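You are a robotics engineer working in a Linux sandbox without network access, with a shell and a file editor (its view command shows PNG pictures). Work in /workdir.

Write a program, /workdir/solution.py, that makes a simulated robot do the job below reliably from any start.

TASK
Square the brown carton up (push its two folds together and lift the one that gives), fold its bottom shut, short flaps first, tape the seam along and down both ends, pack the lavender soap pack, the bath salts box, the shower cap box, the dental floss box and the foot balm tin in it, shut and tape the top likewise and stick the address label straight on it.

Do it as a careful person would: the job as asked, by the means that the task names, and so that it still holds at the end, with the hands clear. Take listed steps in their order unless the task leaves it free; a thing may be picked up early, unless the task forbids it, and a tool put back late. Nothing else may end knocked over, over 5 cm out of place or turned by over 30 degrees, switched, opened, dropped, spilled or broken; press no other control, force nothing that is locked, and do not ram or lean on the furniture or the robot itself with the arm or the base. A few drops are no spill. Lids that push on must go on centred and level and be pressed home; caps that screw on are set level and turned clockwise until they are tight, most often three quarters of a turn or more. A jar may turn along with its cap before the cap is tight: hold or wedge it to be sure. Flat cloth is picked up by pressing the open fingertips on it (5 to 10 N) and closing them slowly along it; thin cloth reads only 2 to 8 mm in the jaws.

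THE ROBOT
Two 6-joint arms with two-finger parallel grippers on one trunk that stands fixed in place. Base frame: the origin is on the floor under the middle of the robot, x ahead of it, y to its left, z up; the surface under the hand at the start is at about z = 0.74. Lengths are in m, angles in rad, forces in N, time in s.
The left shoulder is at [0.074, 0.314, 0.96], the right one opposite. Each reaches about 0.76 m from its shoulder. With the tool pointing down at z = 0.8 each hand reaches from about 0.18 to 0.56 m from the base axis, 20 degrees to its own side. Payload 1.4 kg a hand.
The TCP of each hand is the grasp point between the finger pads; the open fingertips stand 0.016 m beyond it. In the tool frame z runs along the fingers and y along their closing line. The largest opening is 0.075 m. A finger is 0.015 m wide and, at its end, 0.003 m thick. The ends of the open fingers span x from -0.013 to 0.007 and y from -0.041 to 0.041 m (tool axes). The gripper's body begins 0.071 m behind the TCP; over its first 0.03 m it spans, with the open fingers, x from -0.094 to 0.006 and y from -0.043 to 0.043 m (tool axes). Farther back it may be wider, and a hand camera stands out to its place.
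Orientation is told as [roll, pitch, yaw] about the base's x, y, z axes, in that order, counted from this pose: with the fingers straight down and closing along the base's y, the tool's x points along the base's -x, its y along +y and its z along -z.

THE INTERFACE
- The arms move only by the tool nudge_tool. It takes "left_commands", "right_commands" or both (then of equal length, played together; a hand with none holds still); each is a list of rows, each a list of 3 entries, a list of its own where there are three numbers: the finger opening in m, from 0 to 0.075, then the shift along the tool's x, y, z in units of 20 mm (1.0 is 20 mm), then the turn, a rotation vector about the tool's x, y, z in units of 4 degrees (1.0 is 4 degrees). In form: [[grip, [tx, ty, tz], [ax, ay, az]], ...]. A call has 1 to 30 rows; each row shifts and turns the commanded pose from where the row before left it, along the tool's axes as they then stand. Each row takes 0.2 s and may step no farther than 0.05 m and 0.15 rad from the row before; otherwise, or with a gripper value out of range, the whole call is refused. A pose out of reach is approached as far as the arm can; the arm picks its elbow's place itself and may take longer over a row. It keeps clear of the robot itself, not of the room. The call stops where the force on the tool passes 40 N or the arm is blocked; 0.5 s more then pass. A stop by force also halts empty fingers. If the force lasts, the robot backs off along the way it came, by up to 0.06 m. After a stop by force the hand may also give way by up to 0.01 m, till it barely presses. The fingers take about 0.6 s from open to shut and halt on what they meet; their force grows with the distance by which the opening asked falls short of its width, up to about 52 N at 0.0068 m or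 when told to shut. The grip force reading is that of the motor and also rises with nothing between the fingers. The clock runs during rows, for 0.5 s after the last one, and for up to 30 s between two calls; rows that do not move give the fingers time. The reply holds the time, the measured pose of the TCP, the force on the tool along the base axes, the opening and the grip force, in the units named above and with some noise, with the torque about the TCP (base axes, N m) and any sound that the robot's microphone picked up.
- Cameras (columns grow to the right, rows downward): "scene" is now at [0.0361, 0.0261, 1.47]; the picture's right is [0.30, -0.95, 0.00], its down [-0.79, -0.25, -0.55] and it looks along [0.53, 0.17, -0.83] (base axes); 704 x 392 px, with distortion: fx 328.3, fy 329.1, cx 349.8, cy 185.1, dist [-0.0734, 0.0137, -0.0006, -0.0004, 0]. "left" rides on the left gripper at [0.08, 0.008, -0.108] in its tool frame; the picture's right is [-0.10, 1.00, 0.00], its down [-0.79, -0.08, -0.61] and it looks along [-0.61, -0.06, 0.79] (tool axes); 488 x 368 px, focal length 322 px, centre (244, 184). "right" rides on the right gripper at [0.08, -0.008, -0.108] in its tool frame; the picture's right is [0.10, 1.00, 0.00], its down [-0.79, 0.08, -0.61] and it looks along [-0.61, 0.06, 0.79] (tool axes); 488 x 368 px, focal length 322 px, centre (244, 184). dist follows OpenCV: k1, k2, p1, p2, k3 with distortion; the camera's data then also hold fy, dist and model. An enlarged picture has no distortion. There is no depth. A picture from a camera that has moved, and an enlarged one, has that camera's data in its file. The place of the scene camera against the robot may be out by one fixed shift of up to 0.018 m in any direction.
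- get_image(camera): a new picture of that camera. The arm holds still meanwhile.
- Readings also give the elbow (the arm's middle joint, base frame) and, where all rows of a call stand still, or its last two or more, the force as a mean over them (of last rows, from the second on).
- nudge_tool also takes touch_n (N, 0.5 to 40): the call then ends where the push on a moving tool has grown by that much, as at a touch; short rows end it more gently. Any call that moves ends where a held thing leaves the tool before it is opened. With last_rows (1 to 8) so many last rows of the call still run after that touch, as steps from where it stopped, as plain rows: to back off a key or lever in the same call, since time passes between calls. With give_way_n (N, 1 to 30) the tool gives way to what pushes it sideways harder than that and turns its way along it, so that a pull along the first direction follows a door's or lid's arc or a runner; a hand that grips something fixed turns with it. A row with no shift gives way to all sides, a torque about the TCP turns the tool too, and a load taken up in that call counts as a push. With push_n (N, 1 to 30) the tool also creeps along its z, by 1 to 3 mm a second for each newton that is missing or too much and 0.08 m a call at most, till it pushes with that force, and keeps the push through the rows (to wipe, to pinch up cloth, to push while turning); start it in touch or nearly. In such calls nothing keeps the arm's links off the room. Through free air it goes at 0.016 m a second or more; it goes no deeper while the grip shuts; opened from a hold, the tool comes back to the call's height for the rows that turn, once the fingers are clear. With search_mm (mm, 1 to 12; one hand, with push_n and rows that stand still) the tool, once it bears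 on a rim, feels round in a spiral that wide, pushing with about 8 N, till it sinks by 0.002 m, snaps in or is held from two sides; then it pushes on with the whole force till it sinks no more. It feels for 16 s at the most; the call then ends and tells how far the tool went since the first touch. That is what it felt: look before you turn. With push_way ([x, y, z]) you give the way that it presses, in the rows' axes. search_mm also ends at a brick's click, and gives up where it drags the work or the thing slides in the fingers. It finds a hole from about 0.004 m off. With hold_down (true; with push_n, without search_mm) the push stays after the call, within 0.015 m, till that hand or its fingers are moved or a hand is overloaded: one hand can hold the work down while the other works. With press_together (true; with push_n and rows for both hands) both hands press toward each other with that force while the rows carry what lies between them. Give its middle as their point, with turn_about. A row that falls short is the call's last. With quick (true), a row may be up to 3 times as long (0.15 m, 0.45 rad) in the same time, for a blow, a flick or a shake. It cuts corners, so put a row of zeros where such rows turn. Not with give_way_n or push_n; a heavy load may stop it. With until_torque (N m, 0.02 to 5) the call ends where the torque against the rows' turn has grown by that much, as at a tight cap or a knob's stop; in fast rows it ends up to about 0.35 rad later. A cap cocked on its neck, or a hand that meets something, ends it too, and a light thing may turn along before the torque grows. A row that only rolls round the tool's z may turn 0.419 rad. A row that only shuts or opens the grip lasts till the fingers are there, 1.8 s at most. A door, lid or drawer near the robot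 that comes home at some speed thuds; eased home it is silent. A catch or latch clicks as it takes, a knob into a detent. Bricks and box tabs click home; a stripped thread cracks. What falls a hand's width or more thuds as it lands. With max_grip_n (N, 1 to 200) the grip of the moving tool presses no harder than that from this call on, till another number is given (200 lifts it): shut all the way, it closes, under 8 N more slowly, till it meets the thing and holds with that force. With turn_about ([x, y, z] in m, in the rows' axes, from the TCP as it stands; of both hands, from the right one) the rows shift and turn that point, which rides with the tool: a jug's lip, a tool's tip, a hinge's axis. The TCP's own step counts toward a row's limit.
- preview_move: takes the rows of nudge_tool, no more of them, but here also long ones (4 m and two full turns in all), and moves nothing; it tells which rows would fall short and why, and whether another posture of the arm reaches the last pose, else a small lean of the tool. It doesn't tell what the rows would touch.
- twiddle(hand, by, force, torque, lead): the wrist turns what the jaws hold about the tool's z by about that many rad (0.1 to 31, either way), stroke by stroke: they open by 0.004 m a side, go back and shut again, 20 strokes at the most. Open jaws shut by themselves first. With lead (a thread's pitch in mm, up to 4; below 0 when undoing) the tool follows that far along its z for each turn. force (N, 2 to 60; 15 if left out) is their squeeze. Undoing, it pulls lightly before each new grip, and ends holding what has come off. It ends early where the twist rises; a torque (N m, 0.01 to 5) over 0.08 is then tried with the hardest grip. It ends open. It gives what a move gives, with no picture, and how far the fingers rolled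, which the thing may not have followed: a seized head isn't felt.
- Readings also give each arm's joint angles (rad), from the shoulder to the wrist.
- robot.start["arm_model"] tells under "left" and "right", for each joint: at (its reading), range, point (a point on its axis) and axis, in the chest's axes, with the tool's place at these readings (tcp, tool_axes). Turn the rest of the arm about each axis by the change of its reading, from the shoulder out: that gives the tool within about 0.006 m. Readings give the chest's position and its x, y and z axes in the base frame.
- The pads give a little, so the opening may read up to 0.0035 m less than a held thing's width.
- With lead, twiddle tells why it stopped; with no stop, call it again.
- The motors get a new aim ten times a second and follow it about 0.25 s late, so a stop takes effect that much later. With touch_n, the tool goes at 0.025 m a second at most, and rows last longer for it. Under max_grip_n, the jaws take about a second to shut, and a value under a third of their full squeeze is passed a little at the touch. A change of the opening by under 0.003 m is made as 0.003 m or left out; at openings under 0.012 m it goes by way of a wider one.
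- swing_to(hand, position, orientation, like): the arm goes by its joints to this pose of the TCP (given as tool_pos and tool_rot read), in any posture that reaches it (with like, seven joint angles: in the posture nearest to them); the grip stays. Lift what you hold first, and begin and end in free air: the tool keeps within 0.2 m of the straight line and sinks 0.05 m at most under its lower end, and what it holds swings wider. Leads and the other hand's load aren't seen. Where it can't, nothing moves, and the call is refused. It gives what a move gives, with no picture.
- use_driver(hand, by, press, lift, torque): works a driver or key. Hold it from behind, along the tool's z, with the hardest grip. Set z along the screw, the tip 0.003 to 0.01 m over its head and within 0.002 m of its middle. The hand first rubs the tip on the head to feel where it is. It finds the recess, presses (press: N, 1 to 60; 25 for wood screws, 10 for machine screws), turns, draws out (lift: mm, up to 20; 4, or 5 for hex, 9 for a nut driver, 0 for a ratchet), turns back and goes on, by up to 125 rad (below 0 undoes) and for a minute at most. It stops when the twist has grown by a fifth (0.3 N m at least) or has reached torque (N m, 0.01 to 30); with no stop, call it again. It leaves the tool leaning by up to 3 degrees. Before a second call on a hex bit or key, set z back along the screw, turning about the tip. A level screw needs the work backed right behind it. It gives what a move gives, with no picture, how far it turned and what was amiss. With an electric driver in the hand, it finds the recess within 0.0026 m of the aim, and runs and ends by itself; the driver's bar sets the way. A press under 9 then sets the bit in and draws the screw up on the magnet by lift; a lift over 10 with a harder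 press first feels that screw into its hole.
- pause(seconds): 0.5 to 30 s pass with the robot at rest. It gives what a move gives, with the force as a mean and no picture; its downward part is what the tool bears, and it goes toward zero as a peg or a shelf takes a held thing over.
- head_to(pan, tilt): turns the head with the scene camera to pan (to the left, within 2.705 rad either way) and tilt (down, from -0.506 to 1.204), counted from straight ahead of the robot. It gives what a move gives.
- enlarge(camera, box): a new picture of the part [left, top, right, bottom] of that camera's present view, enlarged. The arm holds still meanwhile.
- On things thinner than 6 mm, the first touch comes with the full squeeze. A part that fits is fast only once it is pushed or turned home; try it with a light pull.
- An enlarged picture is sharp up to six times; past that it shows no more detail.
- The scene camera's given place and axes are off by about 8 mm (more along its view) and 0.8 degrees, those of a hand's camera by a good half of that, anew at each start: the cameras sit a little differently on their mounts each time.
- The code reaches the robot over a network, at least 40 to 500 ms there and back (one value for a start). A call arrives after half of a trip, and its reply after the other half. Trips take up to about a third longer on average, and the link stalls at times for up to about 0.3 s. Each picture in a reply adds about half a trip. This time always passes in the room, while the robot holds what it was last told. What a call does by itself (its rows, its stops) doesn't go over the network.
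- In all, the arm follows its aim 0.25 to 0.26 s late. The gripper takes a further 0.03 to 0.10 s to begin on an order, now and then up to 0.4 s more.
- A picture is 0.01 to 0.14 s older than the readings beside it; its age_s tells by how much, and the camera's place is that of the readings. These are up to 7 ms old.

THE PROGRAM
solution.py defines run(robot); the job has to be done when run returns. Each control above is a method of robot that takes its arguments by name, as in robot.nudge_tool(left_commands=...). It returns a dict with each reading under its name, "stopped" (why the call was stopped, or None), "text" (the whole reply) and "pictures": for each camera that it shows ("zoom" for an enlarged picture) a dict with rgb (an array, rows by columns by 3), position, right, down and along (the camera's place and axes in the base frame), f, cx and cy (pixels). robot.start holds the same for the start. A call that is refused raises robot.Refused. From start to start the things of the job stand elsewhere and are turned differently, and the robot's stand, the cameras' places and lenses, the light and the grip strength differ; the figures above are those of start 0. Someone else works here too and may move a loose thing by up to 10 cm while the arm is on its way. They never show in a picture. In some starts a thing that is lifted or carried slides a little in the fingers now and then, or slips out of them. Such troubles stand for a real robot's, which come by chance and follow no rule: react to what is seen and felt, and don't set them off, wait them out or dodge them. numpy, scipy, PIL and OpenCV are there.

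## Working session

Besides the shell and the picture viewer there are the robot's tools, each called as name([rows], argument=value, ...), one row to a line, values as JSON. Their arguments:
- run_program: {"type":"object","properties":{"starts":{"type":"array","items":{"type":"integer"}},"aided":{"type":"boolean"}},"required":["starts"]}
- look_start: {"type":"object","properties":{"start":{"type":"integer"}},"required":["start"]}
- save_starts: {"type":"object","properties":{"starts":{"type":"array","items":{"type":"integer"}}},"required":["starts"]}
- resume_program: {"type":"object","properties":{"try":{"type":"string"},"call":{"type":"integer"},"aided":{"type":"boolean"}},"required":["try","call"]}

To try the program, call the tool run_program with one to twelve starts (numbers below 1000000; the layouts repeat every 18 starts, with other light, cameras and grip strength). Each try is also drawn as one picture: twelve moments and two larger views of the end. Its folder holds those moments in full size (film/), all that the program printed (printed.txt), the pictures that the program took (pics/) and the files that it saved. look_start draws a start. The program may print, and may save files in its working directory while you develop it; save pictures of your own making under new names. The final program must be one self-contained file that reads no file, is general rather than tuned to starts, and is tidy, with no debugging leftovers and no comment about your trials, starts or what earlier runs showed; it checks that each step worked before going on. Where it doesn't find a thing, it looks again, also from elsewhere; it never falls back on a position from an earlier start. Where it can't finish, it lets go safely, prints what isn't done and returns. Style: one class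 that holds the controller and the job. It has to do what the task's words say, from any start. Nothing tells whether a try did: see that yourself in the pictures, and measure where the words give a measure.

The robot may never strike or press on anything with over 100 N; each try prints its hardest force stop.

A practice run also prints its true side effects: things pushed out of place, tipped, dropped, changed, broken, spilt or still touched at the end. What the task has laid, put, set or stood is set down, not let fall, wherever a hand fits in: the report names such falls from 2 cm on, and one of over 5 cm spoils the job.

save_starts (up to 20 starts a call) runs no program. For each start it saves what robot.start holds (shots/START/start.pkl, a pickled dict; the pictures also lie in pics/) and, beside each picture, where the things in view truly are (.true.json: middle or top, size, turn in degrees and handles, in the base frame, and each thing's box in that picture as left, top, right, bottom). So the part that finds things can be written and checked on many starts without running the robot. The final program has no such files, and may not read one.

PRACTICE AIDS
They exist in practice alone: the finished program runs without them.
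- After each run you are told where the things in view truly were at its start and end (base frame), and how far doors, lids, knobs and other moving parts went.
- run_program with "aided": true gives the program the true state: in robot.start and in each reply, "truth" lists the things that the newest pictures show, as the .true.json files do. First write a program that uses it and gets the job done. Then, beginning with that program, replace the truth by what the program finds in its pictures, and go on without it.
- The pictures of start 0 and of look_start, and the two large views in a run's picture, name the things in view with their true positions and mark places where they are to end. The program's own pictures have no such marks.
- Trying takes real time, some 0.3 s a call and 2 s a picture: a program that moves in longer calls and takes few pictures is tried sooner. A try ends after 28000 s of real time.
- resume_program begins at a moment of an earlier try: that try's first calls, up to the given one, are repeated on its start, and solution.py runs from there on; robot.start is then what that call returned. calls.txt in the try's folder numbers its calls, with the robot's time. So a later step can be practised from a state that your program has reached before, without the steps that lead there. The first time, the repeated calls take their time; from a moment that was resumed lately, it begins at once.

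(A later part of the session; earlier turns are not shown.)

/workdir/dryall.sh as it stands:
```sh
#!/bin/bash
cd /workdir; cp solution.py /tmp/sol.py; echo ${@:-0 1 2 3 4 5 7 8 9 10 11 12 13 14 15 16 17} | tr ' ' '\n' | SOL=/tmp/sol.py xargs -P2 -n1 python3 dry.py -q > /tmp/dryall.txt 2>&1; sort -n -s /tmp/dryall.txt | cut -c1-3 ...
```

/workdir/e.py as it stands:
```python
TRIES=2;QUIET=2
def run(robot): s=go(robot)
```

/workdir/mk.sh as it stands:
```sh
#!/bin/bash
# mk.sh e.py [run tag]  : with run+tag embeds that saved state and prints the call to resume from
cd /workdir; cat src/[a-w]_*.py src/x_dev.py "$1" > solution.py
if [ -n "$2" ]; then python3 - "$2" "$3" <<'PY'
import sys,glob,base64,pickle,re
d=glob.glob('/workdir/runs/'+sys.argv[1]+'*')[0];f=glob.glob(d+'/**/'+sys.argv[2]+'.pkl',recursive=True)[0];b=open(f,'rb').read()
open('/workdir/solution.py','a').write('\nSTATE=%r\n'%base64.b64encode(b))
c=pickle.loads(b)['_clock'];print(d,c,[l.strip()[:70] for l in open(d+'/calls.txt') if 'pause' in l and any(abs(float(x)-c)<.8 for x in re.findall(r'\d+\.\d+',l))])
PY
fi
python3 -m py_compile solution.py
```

```bash
cd /workdir && cat src/f_tape.py src/g_pack.py src/h_label.py src/w_job.py
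```

```text
    # ---------------------------------------------------------------- carrying things

    def take(self, hand, name, grasp, opening):
        """Comes down on a thing that lies on the table, grips it and lifts it."""
        self.travel(hand, raised(self.things[name] @ grasp, 0.075), opening)
        if not self.still_there(name, hand):
            raise Trouble(f'the {name} has been moved')
        goal = self.things[name] @ grasp
        self.follow(hand, raised(goal, vec(0.06, 0.045, 0.03, 0.018, 0.009, 0.003, 0)))
        self.grip(hand, 0, max_grip_n=GOODS_GRIP if name in GOODS else 200)
        self.carried[hand] = name, grasp
        self.check_grip(hand)
        del self.room[name]
        self.held[hand] = balls_of(name, grasp)
        self.load[hand] = np.r_[Z, 0, 0, 0] if name in GOODS else np.r_[3.4 * Z, apply(inv(grasp), (0.02, 0, 0.028))]
        self.move(hand, raised(goal, 0.08), 0.015)
        self.check_grip(hand)

    def holding(self, hand):
        name = self.carried[hand][0]
        return -0.005 < self.state[hand + '_grip_width'] - (GOODS[name][1] if name in GOODS else HANDLE_WIDTH) < 0.004

    def check_grip(self, hand):
        if not self.holding(hand):
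            raise Trouble(f'the {self.carried[hand][0]} is not between the fingers')

    def release(self, hand, opening):
        self.grip(hand, opening)
        self.carried[hand] = self.held[hand] = self.load[hand] = None

    def lay(self, hand, spot):
        """Sets what the hand carries down on the table."""
        name, grasp = self.carried[hand]
        self.travel(hand, raised(spot @ grasp, 0.05))
        self.move(hand, raised(spot @ grasp, 0.002), 0.01)
        self.load[hand] = None
        self.move(hand, spot @ grasp)
        self.check_grip(hand)
        self.release(hand, min(self.state[hand + '_grip_width'] + 0.038, OPEN))
        self.put(name, spot)
        self.move(hand, raised(spot @ grasp, 0.08))

    # ---------------------------------------------------------------- the tape gun

    def carrying_rate(self, spot, along, tilt):
        ways = joined(*(raised(T @ carrying(along, tilt), vec(0, 0.08)) for T in (self.things['gun'], spot)))
        room = self.rate('right', ways, ('tips', 'gun'), opening=0.06, other=False)
        return np.minimum(room, 0.018) - (0.1 * np.abs(along + 0.062) + 1e-4 * np.abs(tilt - 20))[:, 0]

    def move_gun(self, spot):
        """Takes the gun to another place on the table and makes sure that it lies there."""
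        choice, rate = self.search(lambda *choice: self.carrying_rate(spot, *choice), CARRYING_RANGES)
        print('!carry', np.round(choice, 3), r1([rate]))
        self.take('right', 'gun', carrying(*choice), 0.06)
        self.lay('right', spot)
        self.park('right')
        change = inv(spot) @ self.find('gun')
        if np.linalg.norm(place(change)) > 0.025 or abs(yaw_of(change)) > 12:
            raise Trouble('the tape gun does not lie where it should')

    def turning_place(self):
        """A free place where the gun can be laid down with the one grasp and taken with the other."""
        carton, = placed(self.carton, [self.hull()])

        def rating(x, y, yaw, *choice):
            spot = flat_pose(x, y, yaw)
            points = apply(spot, GUN_BALLS[:, :3])
            room = np.min([self.rate('right', raised(spot @ TAPING, vec(0, 0.08)), ('tips', 'gun'), opening=0.06, other=False),
                           self.free_space(points, ('gun',)) - 0.02, self.on_table(points).min((-1, -2)) - 0.02,
                           block_distance(carton, points).min((-1, -2)) - 0.02], 0)
            return np.minimum(room, 0.018) + self.carrying_rate(spot, *choice) - 0.05 * points[..., 1].max((-1, -2))

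        choice, rate = self.search(rating, [(0.25, 0.65), (-0.7, -0.25), (-130, 130)] + CARRYING_RANGES, 0.05)
        print('!park', np.round(choice, 3), r1([rate]))
        return flat_pose(*choice[:3])

    def taping_poses(self, carton, press_x, press_tilt, hold_x, hold_y, azimuth, tilt, spin):
        """The seam, and where the left hand first presses the flaps shut and later holds the carton down."""
        seam = seam_of(carton)
        return seam, pressing(seam, press_x, 0, 0, press_tilt), pressing(seam, hold_x, hold_y, azimuth, tilt, spin)

    def taping_rate(self, carton, first, second, change_x, third, fourth, last, *left):
        seam, press, hold = self.taping_poses(carton, *left)
        box = [block((-0.1135, -0.0785, -0.2), (0.1135, 0.0785, 0), seam)]
        keys = [(0.15, -TAIL, first)] * 2 + [(ROLLED, 0.02, first), (0.105, 0.012, second), (change_x, 0.012, third),
                                             (-0.1135, 0.012, fourth), (-ROLLED, -LAST_TAIL, last),
                                             (-ROLLED - 0.015, -LAST_TAIL, CUTTING)]
        gun = gun_at(seam, *glide(keys, (1, 1, 1, 2, 2, 1, 2))) @ TAPING
        presses, holds = raised(press, vec(0, 0.06)), joined(hold, lifted(hold))
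        options = dict(ignore=('gun',), opening=HANDLE_WIDTH, held=balls_of('gun', TAPING))
        holding = inverse('left', holds)[0]
        room = np.min([self.rate('left', joined(presses, holds), ('tips', 'gun'), -SHUTTING * Z, opening=0.05,
                                 other=False, more=box),
                       self.rate('right', gun[:, :5], other=inverse('left', press)[0], **options),
                       self.rate('right', gun[:, 4:5], other=holding[:, 1:], **options),
                       self.rate('right', gun[:, 4:], other=holding[:, :1], **options),
                       self.rate('right', gun[:, 6:8], push=roller_push(seam, vec(-2, 5), vec(-7, -2)), other=False,
                                 **options)], 0)
        awkward = 0.2 * np.maximum(0.43 - carton[..., 0, 3], 0) + 5e-4 * np.maximum(np.abs(wrap(yaw_of(carton) + 47, 180)) - 18, 0)
        return np.minimum(room, 0.016) - (awkward + 0.07 * np.abs(left[3]) + 3e-5 * (left[1] + left[5] + np.abs(first - 92))
                                          + 1e-5 * (np.abs(first - second) + np.abs(second - third)))[:, 0]

    def roller(self, seam):
        return apply(inv(seam) @ self.tool('right') @ inv(TAPING), ROLLER)

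    def roll(self, seam, point, pitch, push, steered):
        """Takes the roller on to a point in the seam's frame with a push. It is steered across the seam and one more way."""
        start, goal = self.rolling[:7], np.r_[point, push, pitch]
        stages = int(np.ceil(max(*np.abs(goal - start) / np.r_[[0.012] * 3, [1.5] * 3, 7], 1)))
        steered = Y + np.abs(steered)
        for stage in range(1, stages + 1):
            miss = self.rolling[:3] - self.roller(seam)
            trim = self.rolling[7:] * np.where(steered + (np.abs(push) < 2), 1, 0.75) + 0.6 * steered * np.clip(miss, -0.012, 0.012)
            aim = np.r_[start + (goal - start) * stage / stages, np.clip(trim, -0.04, 0.04)]
            values, self.rolling = np.linspace(self.rolling, aim, 4)[1:], aim
            poses = gun_at(seam @ pose(values[:, :3] + values[:, 7:]), 0, 0, values[:, 6]) @ TAPING
            self.follow('right', poses, 0, roller_push(seam, values[:, 3], values[:, 5]))
            self.rollrep(seam)

    def round_corner(self, seam, corner, way, inward):
        """Rolls gently along one face till the roller has gone round its end, and gives the roller's place then."""
        pitch, level = self.rolling[6], self.roller(seam) @ inward
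        for _ in range(22):
            sunk = self.roller(seam) @ inward - level
            if sunk > 0.018:
                rest = corner + ROLLER_RADIUS * way + inward * ((self.roller(seam) - corner) @ inward)
                self.rolling[7:] += self.rolling[:3] - rest
                self.rolling[:3] = rest
                return rest
            step = 0.004 * way if sunk < 0.005 else 0.002 * way + 0.003 * inward
            self.roll(seam, self.rolling[:3] + step, pitch, 2.4 * inward - 1.2 * way * (sunk > 0.011), way * (sunk < 0.005))
        raise Trouble('the tape gun does not get round the corner')

    def tape(self):
        """Presses the long flaps shut and runs one strip of tape up the one end, along the seam and down the other."""
        first, second, change_x, third, fourth, last, *left = self.arrange(self.taping_rate, TAPING_RANGES, 0.002)
        seam, press, hold = self.taping_poses(self.carton, *left)
        self.park('left')
        self.take('right', 'gun', TAPING, 0.06)
        self.travel('left', raised(press, 0.08), 0.068)
        self.move('left', raised(press, 0.048), 0.01)
        self.play({'left': [self.steps('left', [raised(press, 0.048 * (1 - k))], 0.068 - 0.034 * k,
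                                       -Z * min(SHUTTING, 2 + 26 * k))[0] for k in np.linspace(0, 1, 14)]})
        self.flaps[UPPER, ::2] = 90
        self.survey([self.scene_picture(place(self.carton), 0.22), self.hand_picture('left')], (0.008, 0.008, 0))
        seam, _, hold = self.taping_poses(self.carton, *left)
        self.rep('shut',0)
        self.travel('right', gun_at(seam, 0.15, -TAIL, first) @ TAPING)
        self.dsave('ready')
        self.run_tape(seam, hold, first, second, change_x, third, fourth, last)
        self.ease_off('left')
        self.park('left')
        self.lay('right', self.things['gun'])
        self.look_over()
        if not self.taped():
            raise Trouble('the tape does not cover the seam')

    def taped(self):
        """Tells whether the whole seam is more deeply coloured than the bare card beside it."""
        seam = seam_of(self.carton)
        picture = self.scene_picture(place(seam), 0.16)
        points = vec(np.linspace(-0.1, 0.1, 21)[:, None], vec(-0.01, 0.01, -0.05, 0.05), 0)
        saturation = sample(colours(picture['rgb'])[1], project(picture, apply(seam, points)))
        print('!taped', r1(saturation[:, :2].min(1) / np.median(saturation[:, 2:]), 10))
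        return (saturation[:, :2] > 1.3 * np.median(saturation[:, 2:])).mean() > 0.9

    def run_tape(self, seam, hold, first, second, change_x, third, fourth, last):
        corner, top = (ROLLED - ROLLER_RADIUS) * X, ROLLER_RADIUS * Z
        self.rolling = np.r_[0.15, 0, -TAIL, 0, 0, 0, first, 0, 0, 0]
        self.roll(seam, (ROLLED + 0.002, 0, -TAIL), first, 0 * X, X + Z)
        self.roll(seam, (ROLLED, 0, -TAIL), first, -5 * X, Z)
        self.roll(seam, (ROLLED, 0, -0.026), first, -5 * X, Z)
        self.roll(seam, (ROLLED, 0, -0.016), first, -2.4 * X, Z)
        point = self.round_corner(seam, corner, Z, -X)
        self.roll(seam, point - 0.016 * X, second, -6 * Z, X)
        self.roll(seam, top + change_x * X, third, -6 * Z, X)
        self.ease_off('left')
        self.travel('left', lifted(hold), HOLD_OPENING)
        self.press_on('left', hold)
        self.rep('hold',0)
        self.roll(seam, top - 0.08 * X, fourth, -6 * Z, X)
        self.roll(seam, top - 0.094 * X, fourth, -2.4 * Z, X)
        point = self.round_corner(seam, -corner, -X, -Z)
        self.roll(seam, point - 0.012 * Z, fourth, 5 * X, Z)
        end = vec(-ROLLED, 0, -LAST_TAIL)
        self.roll(seam, end, last, 5 * X, Z)
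        for pitch in np.arange(last + 6, CUTTING, 5):
            self.roll(seam, end, pitch, 5 * X, Z)
            if 'snap' in self.state['text']:
                break
        self.roll(seam, end, pitch, 0 * X, Z)
        self.roll(seam, end - 0.024 * X, pitch, 0 * X, Z)
        self.move('right', raised(self.aimed('right'), 0.1), 0.012)
        self.rep('cut',0)

    # ---------------------------------------------------------------- packing the goods

    def stowing_rate(self, carton, size, spot, along, tilt, *way):
        """The room that the left hand has as it sets one of the goods down in the carton."""
        walls = placed(carton, [block((-half, -0.06, -0.05), (half, 0, HINGE[i % 2] + FLAP), wall_frame(90.0, i))
                                for i, half in enumerate([LENGTH / 2, WIDTH / 2] * 2)])
        things, (middle, half) = way_in(carton, size, spot, vec(0, 0.12, 0.3, 0.6, 1), *way), box_of(size)
        poses, options = things @ goods_grasp(size, along, tilt), dict(opening=size[1] + 0.01, other=False)
        room = np.min([self.rate('left', poses, {'table', *GOODS}, more=walls, **options),
                       self.rate('left', poses[:, :2], set(self.room), more=placed(carton, self.packed.values()), **options) + 0.004]
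                      + [block_distance(wall, apply(things @ middle, CORNERS * half)).min((-1, -2)) + 0.002 for wall in walls], 0)
        return np.minimum(room, 0.012) - 5e-5 * (np.abs(way[0]) + np.abs(way[1]) + 2 * np.abs(way[2]) + 0.2 * np.abs(way[5]))[:, 0]

    def packing_rate(self, carton, side=None):
        """How well the carton stands for the left arm, with a given side (or either) of it away from that arm."""
        way = place(carton) - vec(0.06, 0.3, 0)
        turn = yaw_of(carton) + 90 * (side or 1) - np.arctan2(way[..., 1], way[..., 0]) / DEG
        askew, rim = np.abs(wrap(turn, 360 if side else 180)), rim_of(carton, vec(0.114, 0.079, 0.05))
        apart = [0.1 * (block_distance(self.room[name][0], rim).min(-1) - 0.02) for name in GOODS if name in self.room]
        reach = np.abs(np.hypot(way[..., 0], way[..., 1]) - 0.475)
        return np.min([0.0005 * (22 - askew), 0.01 - 0.2 * np.maximum(reach - 0.055, 0)] + apart, 0).ravel()

    def pack(self, name):
        """Packs a thing in the row along the wall that lies away from the left arm. Each row has a wall of its own."""
        row = next(row for row in ROWS if name in row)
        side = next((np.sign(T[1, 3]) * (1 if other in row else -1) for other, (T, _) in self.packed.items()), None)
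        self.arrange(lambda carton, spare: self.packing_rate(carton + 0 * spare[..., None, None], side), [(0, 1)], 0.004,
                     360 if side else 180)
        size, thing, spot = GOODS[name], self.find(name), row[name]
        turns, opening = (-180, 180) if name == 'foot balm tin' else (-1, 1), min(size[1] + 0.024, OPEN)

        def grasps(turn, along, tilt):
            return spun(Z, turn if name == 'foot balm tin' else 180 * (turn > 0)) @ goods_grasp(size, along, tilt)

        def rating(turn, along, tilt, *way):
            picking = self.rate('left', raised(thing @ grasps(turn, along, tilt), vec(0, 0.04, 0.08)), ('table', name),
                                opening=opening, other=False, more=self.panels()[:8])
            stowing = self.stowing_rate(self.carton, size, spot, along, tilt, *way)
            return np.minimum(stowing, picking) + 0.05 * np.minimum(picking, 0.025)

        (turn, along, tilt, *way), rate = self.search(rating, [turns] + PACKING_RANGES, 0.006)
        print('!pack', name, np.round([turn, along, tilt, *way], 2), r1([rate]))
        self.demand(rate, f'pack the {name}')
        self.take('left', name, grasps(turn, along, tilt), opening)
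        shares = np.r_[np.linspace(1, 0.2, 9), 0.13, 0.08, 0.04, 0.015, 0, -0.005]
        poses = way_in(self.carton, size, spot, shares, *way) @ goods_grasp(size, along, tilt)
        self.travel('left', poses[0])
        self.check_grip('left')
        self.follow('left', poses)
        self.rep('down', 0, C=floor_of(self.carton))
        self.load['left'] = None
        self.release('left', size[1] + 0.01)
        self.follow('left', poses[-2::-1])
        self.packed[name], = placed(inv(self.carton) @ floor_of(self.carton) @ moved(spot, ROW, 0), [box_of(size)])
        self.weight += 0.5
        if not self.lies_in_carton(name):
            del self.packed[name]
            raise Trouble(f'the {name} is not in the carton')

    def lies_in_carton(self, name):
        """Tells whether the left hand's camera sees a thing's colour at its place in the carton."""
        picture, (hue, spread, levels, _) = self.hand_picture('left'), LOOKS[name]
        hues, saturation, _ = colours(picture['rgb'])
        near = silhouette(picture, [(self.carton @ self.packed[name][0], self.packed[name][1] + 0.01)]) * picture['clear'] > 0
        share = ((np.abs(wrap(hues - hue)) < spread) & (saturation > levels[0]))[near].sum() / max(near.sum(), 1)
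        t = self.truth(name); print('!in', r1([share], 100), t and (r1(apply(inv(floor_of(self.carton)),t['centre'])),t['yaw'],t['tilt']))
        return share > 0.08

    # ---------------------------------------------------------------- the address label

    def label_place(self, turn, azimuth):
        """Where the label goes: along the seam and mostly on the flap on the hand's side."""
        return seam_of(self.carton) @ spun(Z, 180 * (turn > 0)) @ moved(0, -0.028 * np.sign(azimuth), 0)

    def stick_label(self):
        """Peels the label off its feeder by the free end, lays it on the carton from the far end on, and presses it."""
        self.find('label')
        self.travel('right', forward('right', self.viewpoints('right', place(self.things['label']) + FEEDER_TOP * Z, 1)[0]))
        self.still_there('label', 'right')
        label, box = raised(self.things['label'], FEEDER_TOP), [block((-.114, -.079, -.1), (.114, .079, 0), seam_of(self.carton))]

        def rating(azimuth, side, picking, laying, turn):
            grip = label @ label_grip(azimuth, side, picking, 0, 0.0002 * picking)
            way = self.label_place(turn, azimuth) @ label_grip(azimuth, side, laying, vec(-0.04, 0), vec(0.1, 0.01))
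            room = np.min([self.rate('right', grip @ moved(0, 0, vec(0, -0.02, -0.045)), ('label',), opening=0.026, more=box),
                           self.rate('right', grip, opening=0.026) + 0.004,
                           self.rate('right', way, opening=0.008, more=box) + 0.004], 0)
            return np.minimum(room, 0.012) - (2e-5 * np.abs(azimuth) + 1e-4 * (picking + laying))[:, 0]

        choice, rate = self.search(rating, [(-80, 80), (-1, 1), (3, 30), (15, 50), (-1, 1)], 0.004)
        print('!label', r1(choice, 1), r1([rate]))
        self.demand(rate, 'stick the label on')
        azimuth, side, picking, laying, turn = choice
        grip, spot = label @ label_grip(azimuth, side, picking, 0, 0.0002 * picking), self.label_place(turn, azimuth)
        self.travel('right', grip @ moved(0, 0, -0.045), 0.026)
        self.follow('right', grip @ moved(0, 0, np.linspace(-0.04, 0, 6)))
        for _ in range(3):
            self.grip('right', 0, max_grip_n=200)
            self.rep('shut', .09, C=label)
            if self.state['right_grip_width'] < 0.001:
                break
            self.grip('right', 0.026)
            self.move('right', pose(-0.005 * label[:3, 0]) @ self.aimed('right'))
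        else:
            raise Trouble('the fingers catch the feeder')
        self.follow('right', label @ label_grip(azimuth, side, picking, vec(0.003, 0.008, 0.015, 0.02, 0.025, 0.03),
                                                vec(0.006, 0.015, 0.03, 0.05, 0.08, 0.12)))
        self.travel('right', spot @ label_grip(azimuth, side, laying, -0.03, 0.11))
        self.rep('over', .12, C=spot)
        for height in (0.085, 0.065, 0.045, 0.025, 0.011):
            back = np.sqrt(0.097 ** 2 - min(height, 0.08) ** 2) - 0.099
            self.move('right', spot @ label_grip(azimuth, side, laying, back, height), 0.004)
        self.move('right', self.aimed('right'), opening=0.008)
        self.move('right', self.aimed('right') @ moved(0, 0, -0.044), 0.003)
        self.move('right', raised(self.aimed('right'), 0.04))
        self.park('right')
        self.things['label on carton'] = self.labelled()

    def labelled(self):
        """The label's frame on the carton, by the white patch there."""
        seam = seam_of(self.carton)
        picture = self.scene_picture(place(seam), 0.16)
        points = vec(np.arange(-0.11, 0.11, 0.001)[:, None], np.arange(-0.075, 0.075, 0.001), 0)
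        _, saturation, light = (sample(part, project(picture, apply(seam, points))) for part in colours(picture['rgb']))
        white = ((saturation < 0.25) & (light > np.median(light))).astype(np.uint8)
        white = cv2.morphologyEx(white, cv2.MORPH_OPEN, np.ones((3, 3))) > 0
        if white.sum() < 2500:
            raise Trouble('the label is not on the carton')
        (x, y), (length, width), turn = cv2.minAreaRect(points[white][:, :2].astype(np.float32))
        turn = wrap(turn + 90 * (length < width), 180)
        print('!labelled', r1([x, y, length, width]), round(turn), self.truth('address label'))
        return seam @ moved(x, y, 0) @ spun(Z, turn)

    def press_label(self):
        """Presses the label on with both fingertips, dab by dab from its middle outward."""
        label = self.things['label on carton']

        def dab(along, tilt, turn):
            return label @ moved(along, 0, 0.001) @ spun(Z, 180 * (turn > 0)) @ leaning(0, tilt)

        def rating(tilt, turn):
            room = self.rate('right', dab(vec(-0.05, 0.05), tilt, turn), push=-10 * Z, opening=0.04)
            return np.minimum(room, 0.015) - 1e-4 * np.abs(tilt[:, 0])

        choice, rate = self.search(rating, [(-25, 25), (-1, 1)])
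        print('!dab', r1(choice, 1), r1([rate]))
        self.travel('right', raised(dab(0, *choice), 0.03), 0.04)
        for along in sorted(np.linspace(-0.05, 0.05, 9), key=abs):
            self.follow('right', raised(dab(along, *choice), vec(0.014, 0.004, 0, 0, 0, 0, 0.014)),
                        push=np.outer(vec(0, 0, 0.5, 1, 1, 0, 0), -10 * Z))
        self.move('right', raised(self.aimed('right'), 0.03))
        self.park('right')
        if abs(wrap(yaw_of(self.labelled()) - yaw_of(self.carton), 180)) > 8:
            raise Trouble('the label is not straight')

    # ---------------------------------------------------------------- the job

    def let_go(self):
        """Sets down what the hands carry, opens them and takes them clear."""
        for hand in HANDS:
            self.restart(hand)
        for hand in HANDS:
            try:
                if self.carried[hand] and self.holding(hand):
                    self.lay(hand, self.things[self.carried[hand][0]])
                self.release(hand, min(self.state[hand + '_grip_width'] + 0.022, OPEN))
                ways = [self.aimed(hand) @ moved(0, 0, -0.05), raised(self.aimed(hand), 0.05)]
                self.move(hand, max(ways, key=lambda T: min(inverse(hand, T)[1], 0)), 0.012)
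                self.park(hand)
            except Trouble:
                self.restart(hand)
        if self.shear != FLAT:
            with suppress(Trouble):
                self.look_over(4, 10)

    def shutting(self, end, peak):
        return [(f'folding the short flaps of the {end}', self.fold_short_flaps, peak),
                (f'folding the front flap of the {end}', self.crease, FRONT),
                (f'folding the back flap of the {end}', self.crease, BACK), (f'taping the {end}', self.tape)]

    def work(self):
        """Does the steps in their order. A step that goes wrong is tried again."""
        steps = [('finding the things', self.look_round),
                 ('laying the tape gun ready', lambda: self.move_gun(self.turning_place())),
                 ('squaring the carton up', self.square_up), *self.shutting('bottom', 150),
                 ('turning the carton over', self.turn_over),
                 *((f'packing the {name}', self.pack, name) for row in ROWS for name in row), *self.shutting('top', 138),
                 ('laying the label on', self.stick_label), ('pressing the label', self.press_label),
                 ('putting the tape gun back', lambda: self.move_gun(self.gun_home))]
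        for number, (name, step, *arguments) in enumerate(steps):
            if self.dstep(number, name): continue
            for _ in range(4):
                try:
                    step(*arguments)
                    break
                except (Trouble, self.robot.Refused) as trouble:
                    reason = trouble
                    self.dtrouble(trouble)
                    self.let_go()
            else:
                print(f'Not done, because {reason}:', ', '.join(name for name, *_ in steps[number:]))
                return
        print('The carton is packed, taped and labelled.')
```

```bash
cd /workdir && cat src/x_dev.py dry.py
```

```text
    # dev helpers
    def truth(s,name):
        for t in s.state.get('truth',[]):
            if t['name']==name: return t
    def dfound(s,name,p):
        t=s.truth({'carton':'brown carton','gun':'blue tape gun','label':'address label'}.get(name,name));F=s.things[name];e=''
        if t:
            G=flat_pose(*t['centre'][:2],t['yaw']);G=G@moved(.075,0,0) if name=='carton' else G@spun(Z,90) if name=='label' else G
            e=r1(place(F)[:2]-place(G)[:2])+[round(wrap(yaw_of(F)-yaw_of(G),180 if name in GOODS else 360))]
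        print('found',name.split()[0],(p['hand'] or 's')[0],r1(F[:2,3])+[round(yaw_of(F))],e,round(s.misfit*1e3))
    def dstep(s,n,name):
        if n<getattr(s,'dfirst',0): return True
        if n>LAST: raise Stop()
        s.dfirst=n;s.dn=0
        if n: s.dsave('s%d'%n)
        print('\n#',n,name,'t=%d'%s.state['clock'],'cpu=%d'%time.process_time())
    def dtrouble(s,t):
        import traceback
        print('? step',s.dfirst,str(t)[:150],*[f'{f.name}:{f.lineno}' for f in traceback.extract_tb(t.__traceback__)[1:]][:4]);s.dn+=1
        if s.overview is not None: s.scene_picture()
        if s.dn>=TRIES: raise Stop()
    def angles(s):
        out=[]
        for t in s.state.get('truth',[]):
            if 'now' in t and abs(t['now'])>=3 and abs(t['now']-90)>=3 and 'back wall' not in t['name']: out.append(''.join(w[0] for w in t['name'].split()[2:]).upper()+'=%g'%t['now'])
            if t['name']=='brown carton': out.append(f"C{r1(t['centre'])}y{t['yaw']:g}t{t['tilt']}".replace(' ',''))
        return ' '.join(sorted(out))
    def dsave(s,tag):
        d={k:v for k,v in s.__dict__.items() if k not in('robot','state')}
        d['overview']={k:(v if k in('f','cx','cy','pose','given','hand') else np.zeros((392,704,0))) for k,v in d['overview'].items()}
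        s.state.update(s.robot.pause(seconds=.5));d['_clock']=s.state['clock']
        pickle.dump(d,open(tag+'.pkl','wb'))
    def dcheck(s):
        (c,r),(d,t)=[arm_balls(h,inverse(h,s.command[h])[0],s.opening[h]) for h in HANDS]
        g=ball_gap(c,r,d,t)
        m=min(inverse(h,s.command[h])[1] for h in HANDS)
        p=min((block_distance(o,a[4:])-b[4:]).min() for o in s.room['robot'] for a,b in((c,r),(d,t)))
        f=sys._getframe()
        while f.f_back and f.f_code.co_name in('dcheck','play','move','follow'):f=f.f_back
        if g<.012 or m<.012 or p<.008: print('!cmdgap',r1([g,m,p]),f.f_code.co_name,f.f_lineno)
    def dwatch(s):
        W=s.__dict__.setdefault('dw',{});f=sys._getframe(2);names=[]
        while f and f.f_code.co_name not in('work','go','run'):
            if f.f_code.co_name not in('play','move','follow','<lambda>'): names.append(f'{f.f_code.co_name}:{f.f_lineno}')
            f=f.f_back
        who=' '.join(names[:3]);mine=[c[0] for c in s.carried.values() if c]
        for t in s.state.get('truth',[]):
            n=t['name']
            if 'centre' not in t or 'now' in t or 'inside' in n or 'plug' in n: continue
            v=np.r_[np.array(t['centre'])*1e3,t.get('yaw',0),t.get('tilt',0)];d=v-W.setdefault(n,v);d[3]=wrap(d[3])
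            if np.abs(d).max()>3:
                W[n]=v
                busy=any(w.split(':')[0] in('tip_over','carry','drag','slide_flat','square_up') for w in names[:2]) and not who.startswith('travel')
                if any(m in n for m in mine) or busy and ('carton' in n or n in s.packed): continue
                print('MOVED',n,r1(d,1),who)
    def dload(s):
        import base64
        s.load=dict.fromkeys(HANDS);s.__dict__.update(pickle.loads(base64.b64decode(STATE)))
    def rollrep(s,S):
        RP=apply(inv(TAPING),ROLLER);L=inv(S)@s.tool('right')@inv(TAPING)
        print('[',*r1(s.roller(S)),'t',*r1(s.rolling[7:]),s.state.get('text','').partition('heard:')[2].split('\n')[0],end=']')
    def rep(s,t,w=.22,P=None,C=None):
        C=s.carton if C is None else C
        if w: s.scene_picture(place(C) if P is None else P,w)
        print(t,*[f"{h[0]}{r1(apply(inv(C),s.tip(h)))}F{r1(s.force(h)@C[:3,:3],1)}w{s.state[h+'_grip_width']*1e3:.1f}".replace(' ','') for h in HANDS],s.angles(),s.state['stopped'][:60] if s.state.get('stopped') else '')

import pickle,json,time,sys,builtins
LOG=[]
def print(*a,end='\n',**k):
    t=' '.join(map(str,a))+end;LOG.append(t)
    if QUIET<2 or t.lstrip()[:1] in '?NT': builtins.print(t,end='')
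QUIET=0
LAST,TRIES=99,4
class Stop(Exception): pass
def go(robot):
    s=resume(robot) if 'STATE' in globals() else Packer(robot)
    try: s.work()
    except Stop: pass
    finally: open('log.txt','w').write(''.join(LOG))
    return s
np.set_printoptions(precision=4,suppress=True,linewidth=170)
def r1(a,k=1e3): return [int(round(float(x)*k)) for x in np.ravel(a)]
def resume(robot):
    s=Packer.__new__(Packer);s.robot=robot;s.state=dict(robot.start);s.random=np.random.default_rng(0);s.dload();return s
"dry run of solution.py on a perfect, contact-free robot: dry.py [-q] start..."
import glob,json,sys,pickle,numpy as np,runpy,os,io,contextlib,traceback
os.environ['OMP_NUM_THREADS']='1'
os.makedirs('/tmp/dry',exist_ok=True);os.chdir('/tmp/dry');g=runpy.run_path(os.environ.get('SOL','/workdir/solution.py'));globals().update({k:v for k,v in g.items() if not k.startswith('__')})
CORNER={0:(598,213),1:(560,60),2:(490,250),3:(608,225),4:(603,58),5:(552,113),6:(471,-239),7:(517,217),8:(602,103),9:(491,183),10:(551,44),11:(507,56),12:(559,145),13:(552,47),14:(542,47),15:(642,222),16:(543,74),17:(510,88)}
def truths(i):
    out={}
    for j in [i]+list(range(i%18,200,18)):
        for f in sorted(glob.glob(f'/workdir/shots/{j}/pics/*.true.json'),reverse=True):
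            t=json.load(open(f));t=t if isinstance(t,list) else [v for v in t.values() if isinstance(v,list)][0]
            for x in t:
                if 'centre' in x: out.setdefault(x['name'],x)
    return out
class Dry:
    class Refused(Exception): pass
    def __init__(s,i):
        s.i=i;s.start=pickle.load(open('/workdir/shots/%s/start.pkl'%(i if i<36 else i%18),'rb'));s.pics=s.start['pictures']
        s.T={h:pose(s.start[h+'_tool_pos'],Rotation.from_euler('xyz',s.start[h+'_tool_rot']).as_matrix()@DOWN) for h in HANDS}
        if 'STATE' in g:
            import base64;d=pickle.loads(base64.b64decode(STATE));s.T=dict(d['command'])
            for h in HANDS:s.start[h+'_grip_width']=d['opening'][h]
        s.n=0;s.start.update(s.rep())
    def rep(s):
        r={'stopped':None,'text':''}
        for h in HANDS: r[h+'_tool_pos']=list(s.T[h][:3,3]);r[h+'_tool_rot']=list(Rotation.from_matrix(s.T[h][:3,:3]@DOWN).as_euler('xyz'))
        return r
    def nudge_tool(s,**k):
        s.n+=1;r={}
        for h in HANDS:
            for gq,t,a in k.get(h+'_commands',[]): s.T[h]=s.T[h]@pose(np.array(t)*.02,from_rotvec(np.array(a)*4*DEG));r[h+'_grip_width']=max(gq,0 if any(f.name=='stick_label' for f in traceback.extract_stack()) else .003)
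        return {**s.rep(),**r}
    def pause(s,**k): return s.rep()
    head_to=preview_move=pause
def look_round(s):
    i=s.robot.i;s.park(*HANDS);f=f'/workdir/lay/{i%18}.pkl'
    if os.path.exists(f):
        d=pickle.load(open(f,'rb'));s.table=d['table']
        for n,T in d['things'].items(): s.put(n,T)
    else:
        s.table=flat_pose(*vec(*CORNER[i%18])/1e3,-45*(i%18==6));T=truths(i)
        for n in LOOKS:
            t=T.get({'carton':'brown carton','gun':'blue tape gun','label':'address label'}.get(n,n))
            if t is None: F=s.table@{'label':moved(.12,-.37,0),'gun':moved(-.08,-.6,0),'carton':moved(-.1,-.25,0)@spun(Z,-90)}.get(n,moved(-.1,.3,0))
            else: F=flat_pose(*t['centre'][:2],t['yaw']);F=F@moved(.075,0,0) if n=='carton' else F@spun(Z,90) if n=='label' else F
            s.put(n,F)
    s.room['furniture']=placed(s.table,FURNITURE);s.gun_home=s.things['gun']
P=Packer;P.look_round=look_round;P.survey=lambda *a,**k:1.0;P.round_corner=lambda s,seam,c,w,i:c+.012*w+.006*i
P.rollrep=P.rep=P.dsave=P.hand_picture=P.scene_picture=P.dfound=P.dlog=lambda *a,**k:0
P.find=lambda s,n:s.things[n];P.still_there=P.holding=P.taped=P.labelled=P.lies_in_carton=P.carton_stays=lambda *a,**k:True
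P.look_over=lambda s,*a,**k:s.park(*HANDS)
P.where_held=lambda s,name,grasp:grasp
P.labelled=lambda s:s.label_place(1,1)
P.find=lambda s,n:s.things[n]
g["print"].__globals__["QUIET"]=0;g["print"].__globals__["open"]=lambda *a:io.StringIO()
args=[a for a in sys.argv[1:] if a[0]!='-'];quiet='-q' in sys.argv
for i in map(int,args):
    d=Dry(i);out=io.StringIO();t0=time.process_time();err=''
    try:
        with contextlib.redirect_stdout(out): g['run'](d)
    except Exception: err='\n'.join([f'{f.name}:{f.lineno} {f.line[:110]}' for f in traceback.extract_tb(sys.exc_info()[2])[-3:]]+[repr(sys.exc_info()[1])[:200]])
    L=out.getvalue().split('\n');open(f'/tmp/dry/{i}.txt','w').write('\n'.join(L)+err)
    print(i,'calls',d.n,'cpu',round(time.process_time()-t0),'drags',sum('!drag' in l for l in L),'gaps',sum('cmdgap' in l for l in L),*[l[:150] for l in L if l.startswith(('Not','?'))],err,flush=True)
    if not quiet: print(*[l[l.index('!'):][:150] for l in L if '!' in l and 'cmdgap' not in l][-24:],*[l[l.index('!'):] for l in L if 'cmdgap' in l][:4],sep='\n')
```

```bash
cd /workdir && sed -i "s/for n in LOOKS:/for n in [*SHAPES,'carton']:/" dry.py sq.py s10.py && ./mk.sh e.py && nproc && timeout 560 ./dryall.sh 4 3 2 9 10 11
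```

```text
2
2 calls 224 cpu 52 drags 3 gaps 2 ? step 11 there is no room to pack the dental floss box pack:1983 demand:776 ? step 11 there is no room to pack the dental floss box pack:1983 demand:776 
3 calls 418 cpu 77 drags 9 gaps 10 
4 calls 415 cpu 74 drags 9 gaps 0 
9 calls 385 cpu 77 drags 7 gaps 6 ? step 17 the right hand cannot reach that far stick_label:2048 travel:831 ? step 17 the right hand cannot reach that far stick_label:2048 travel:831 
10 calls 436 cpu 84 drags 10 gaps 0 
11 calls 214 cpu 47 drags 5 gaps 5 ? step 9 there is no room to pack the shower cap box pack:1983 demand:776 ? step 9 there is no room to pack the shower cap box pack:1983 demand:776 
```

```bash
cd /workdir && for i in 2 11; do echo "== $i"; grep -v "^$" /tmp/dry/$i.txt | cut -c1-200 | tail -22; done; grep -h cmdgap /tmp/dry/{3,9,11,2}.txt | sed 's/.*!cmdgap/cmdgap/' | sort | uniq -c; ls lay
```

```text
== 2
!upright [13] 0 [  0.05   0.11 -28.14   0.43   0.02 119.96]
!cmdgap [105, 10, 82] leave_flap 1585
# 8 packing the lavender soap pack t=0 cpu=43
!here [0.179] [10]
!pack lavender soap pack [ -0.52   0.6   33.37  -0.04  17.75  -1.09   0.    -0.04 -10.5   -0.7 ] [10]
# 9 packing the shower cap box t=0 cpu=44
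!here [0.285] [10]
!pack shower cap box [ 0.39 -0.32 20.71  0.08 16.03  2.93 -0.   -0.05 -2.42  0.21] [8]
# 10 packing the foot balm tin t=0 cpu=45
!here [0.85] [-79]
!there [   0.427    0.02  -305.283    0.729] [8]
!drag [57, -602, 18, 31] left 0 [-80, 409, 38, 387, 33] [0, 43, -168]
!here [0.418] [4]
!pack foot balm tin [-159.95    0.01   38.3     0.58   15.19   -0.21   -0.01   -0.02    2.     -0.53] [7]
# 11 packing the dental floss box t=0 cpu=49
!here [0.011] [4]
!pack dental floss box [  0.33   0.51 -20.    -5.33   9.29   4.96  -0.03   0.01   4.65  -0.18] [-27]
? step 11 there is no room to pack the dental floss box pack:1983 demand:776
!cmdgap [511, 10, 139] let_go 2108
!here [0.327] [4]
!pack dental floss box [  0.61   0.27 -20.    -5.69   9.05  -1.01   0.03  -0.02  -3.28  -1.  ] [-27]
? step 11 there is no room to pack the dental floss box pack:1983 demand:776
== 11
!drag [63, 73, -296, 33] left 2 [80, 422, -147, 423, -221] [1, 60, 0]
!here [ 87.712  94.302   0.044  82.245  26.57   38.     -0.062  41.474  -0.077   0.048 -66.08   48.58  128.283] [8]
~ [1, -1, -3, -5, -5, 0]!cmdgap [79, 205, 8] roll 1862
~ [-1, -1, -2, 1, 7, -1]
# 7 turning the carton over t=0 cpu=39
!end [8] right 2 -1 [  0.03  50.04   0.35  -0.21 -57.77  -0.05  -0.29 -25.41   0.35  -0.09 -67.49]
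!hold [ -0.01  -0.03 145.6   45.    77.17] [9]
!cmdgap [0, 198, 90] turn_over 1719
!cmdgap [0, 198, 90] turn_over 1720
!cmdgap [4, 198, 86] turn_over 1721
!upright [13] 0 [ -0.08  -0.93 -44.38   0.35  -0.12 -49.23]
# 8 packing the lavender soap pack t=0 cpu=43
!here [0.003] [10]
!pack lavender soap pack [ 0.69  0.6  29.3   0.09 17.36 -4.3   0.   -0.03 -5.77 -0.37] [10]
# 9 packing the shower cap box t=0 cpu=44
!here [0.518] [10]
!pack shower cap box [  1.     0.6  -20.    -4.37  18.    -5.61  -0.03  -0.03   4.42  -0.58] [-7]
? step 9 there is no room to pack the shower cap box pack:1983 demand:776
!cmdgap [189, 10, 109] let_go 2108
!here [0.451] [10]
!pack shower cap box [  1.     0.6  -20.    -2.34  17.24  -1.54  -0.04  -0.03  -7.81  -0.78] [-7]
? step 9 there is no room to pack the shower cap box pack:1983 demand:776
      1 cmdgap [-3, 364, 145] turn_over 1721
      1 cmdgap [-4, 364, 145] turn_over 1719
      1 cmdgap [-4, 364, 145] turn_over 1720
      1 cmdgap [0, 198, 90] turn_over 1719
      1 cmdgap [0, 198, 90] turn_over 1720
      1 cmdgap [101, 186, -10] travel 845
      1 cmdgap [105, 10, 82] leave_flap 1585
      1 cmdgap [189, 10, 109] let_go 2108
      1 cmdgap [232, 138, -10] travel 845
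      1 cmdgap [302, 10, 33] stick_label 2055
      1 cmdgap [316, 10, 3] stick_label 2054
      1 cmdgap [322, 10, 168] let_go 2108
      1 cmdgap [336, 10, 11] stick_label 2052
      1 cmdgap [338, 10, 0] stick_label 2052
      1 cmdgap [338, 10, 0] stick_label 2053
      1 cmdgap [340, 12, 27] stick_label 2052
      1 cmdgap [348, 138, 6] crease 1522
      1 cmdgap [4, 198, 86] turn_over 1721
      1 cmdgap [511, 10, 139] let_go 2108
      1 cmdgap [62, 200, -10] press_on 1667
      1 cmdgap [77, 198, 5] roll 1862
      1 cmdgap [79, 205, 8] roll 1862
      1 cmdgap [87, 188, -10] press_on 1666
```

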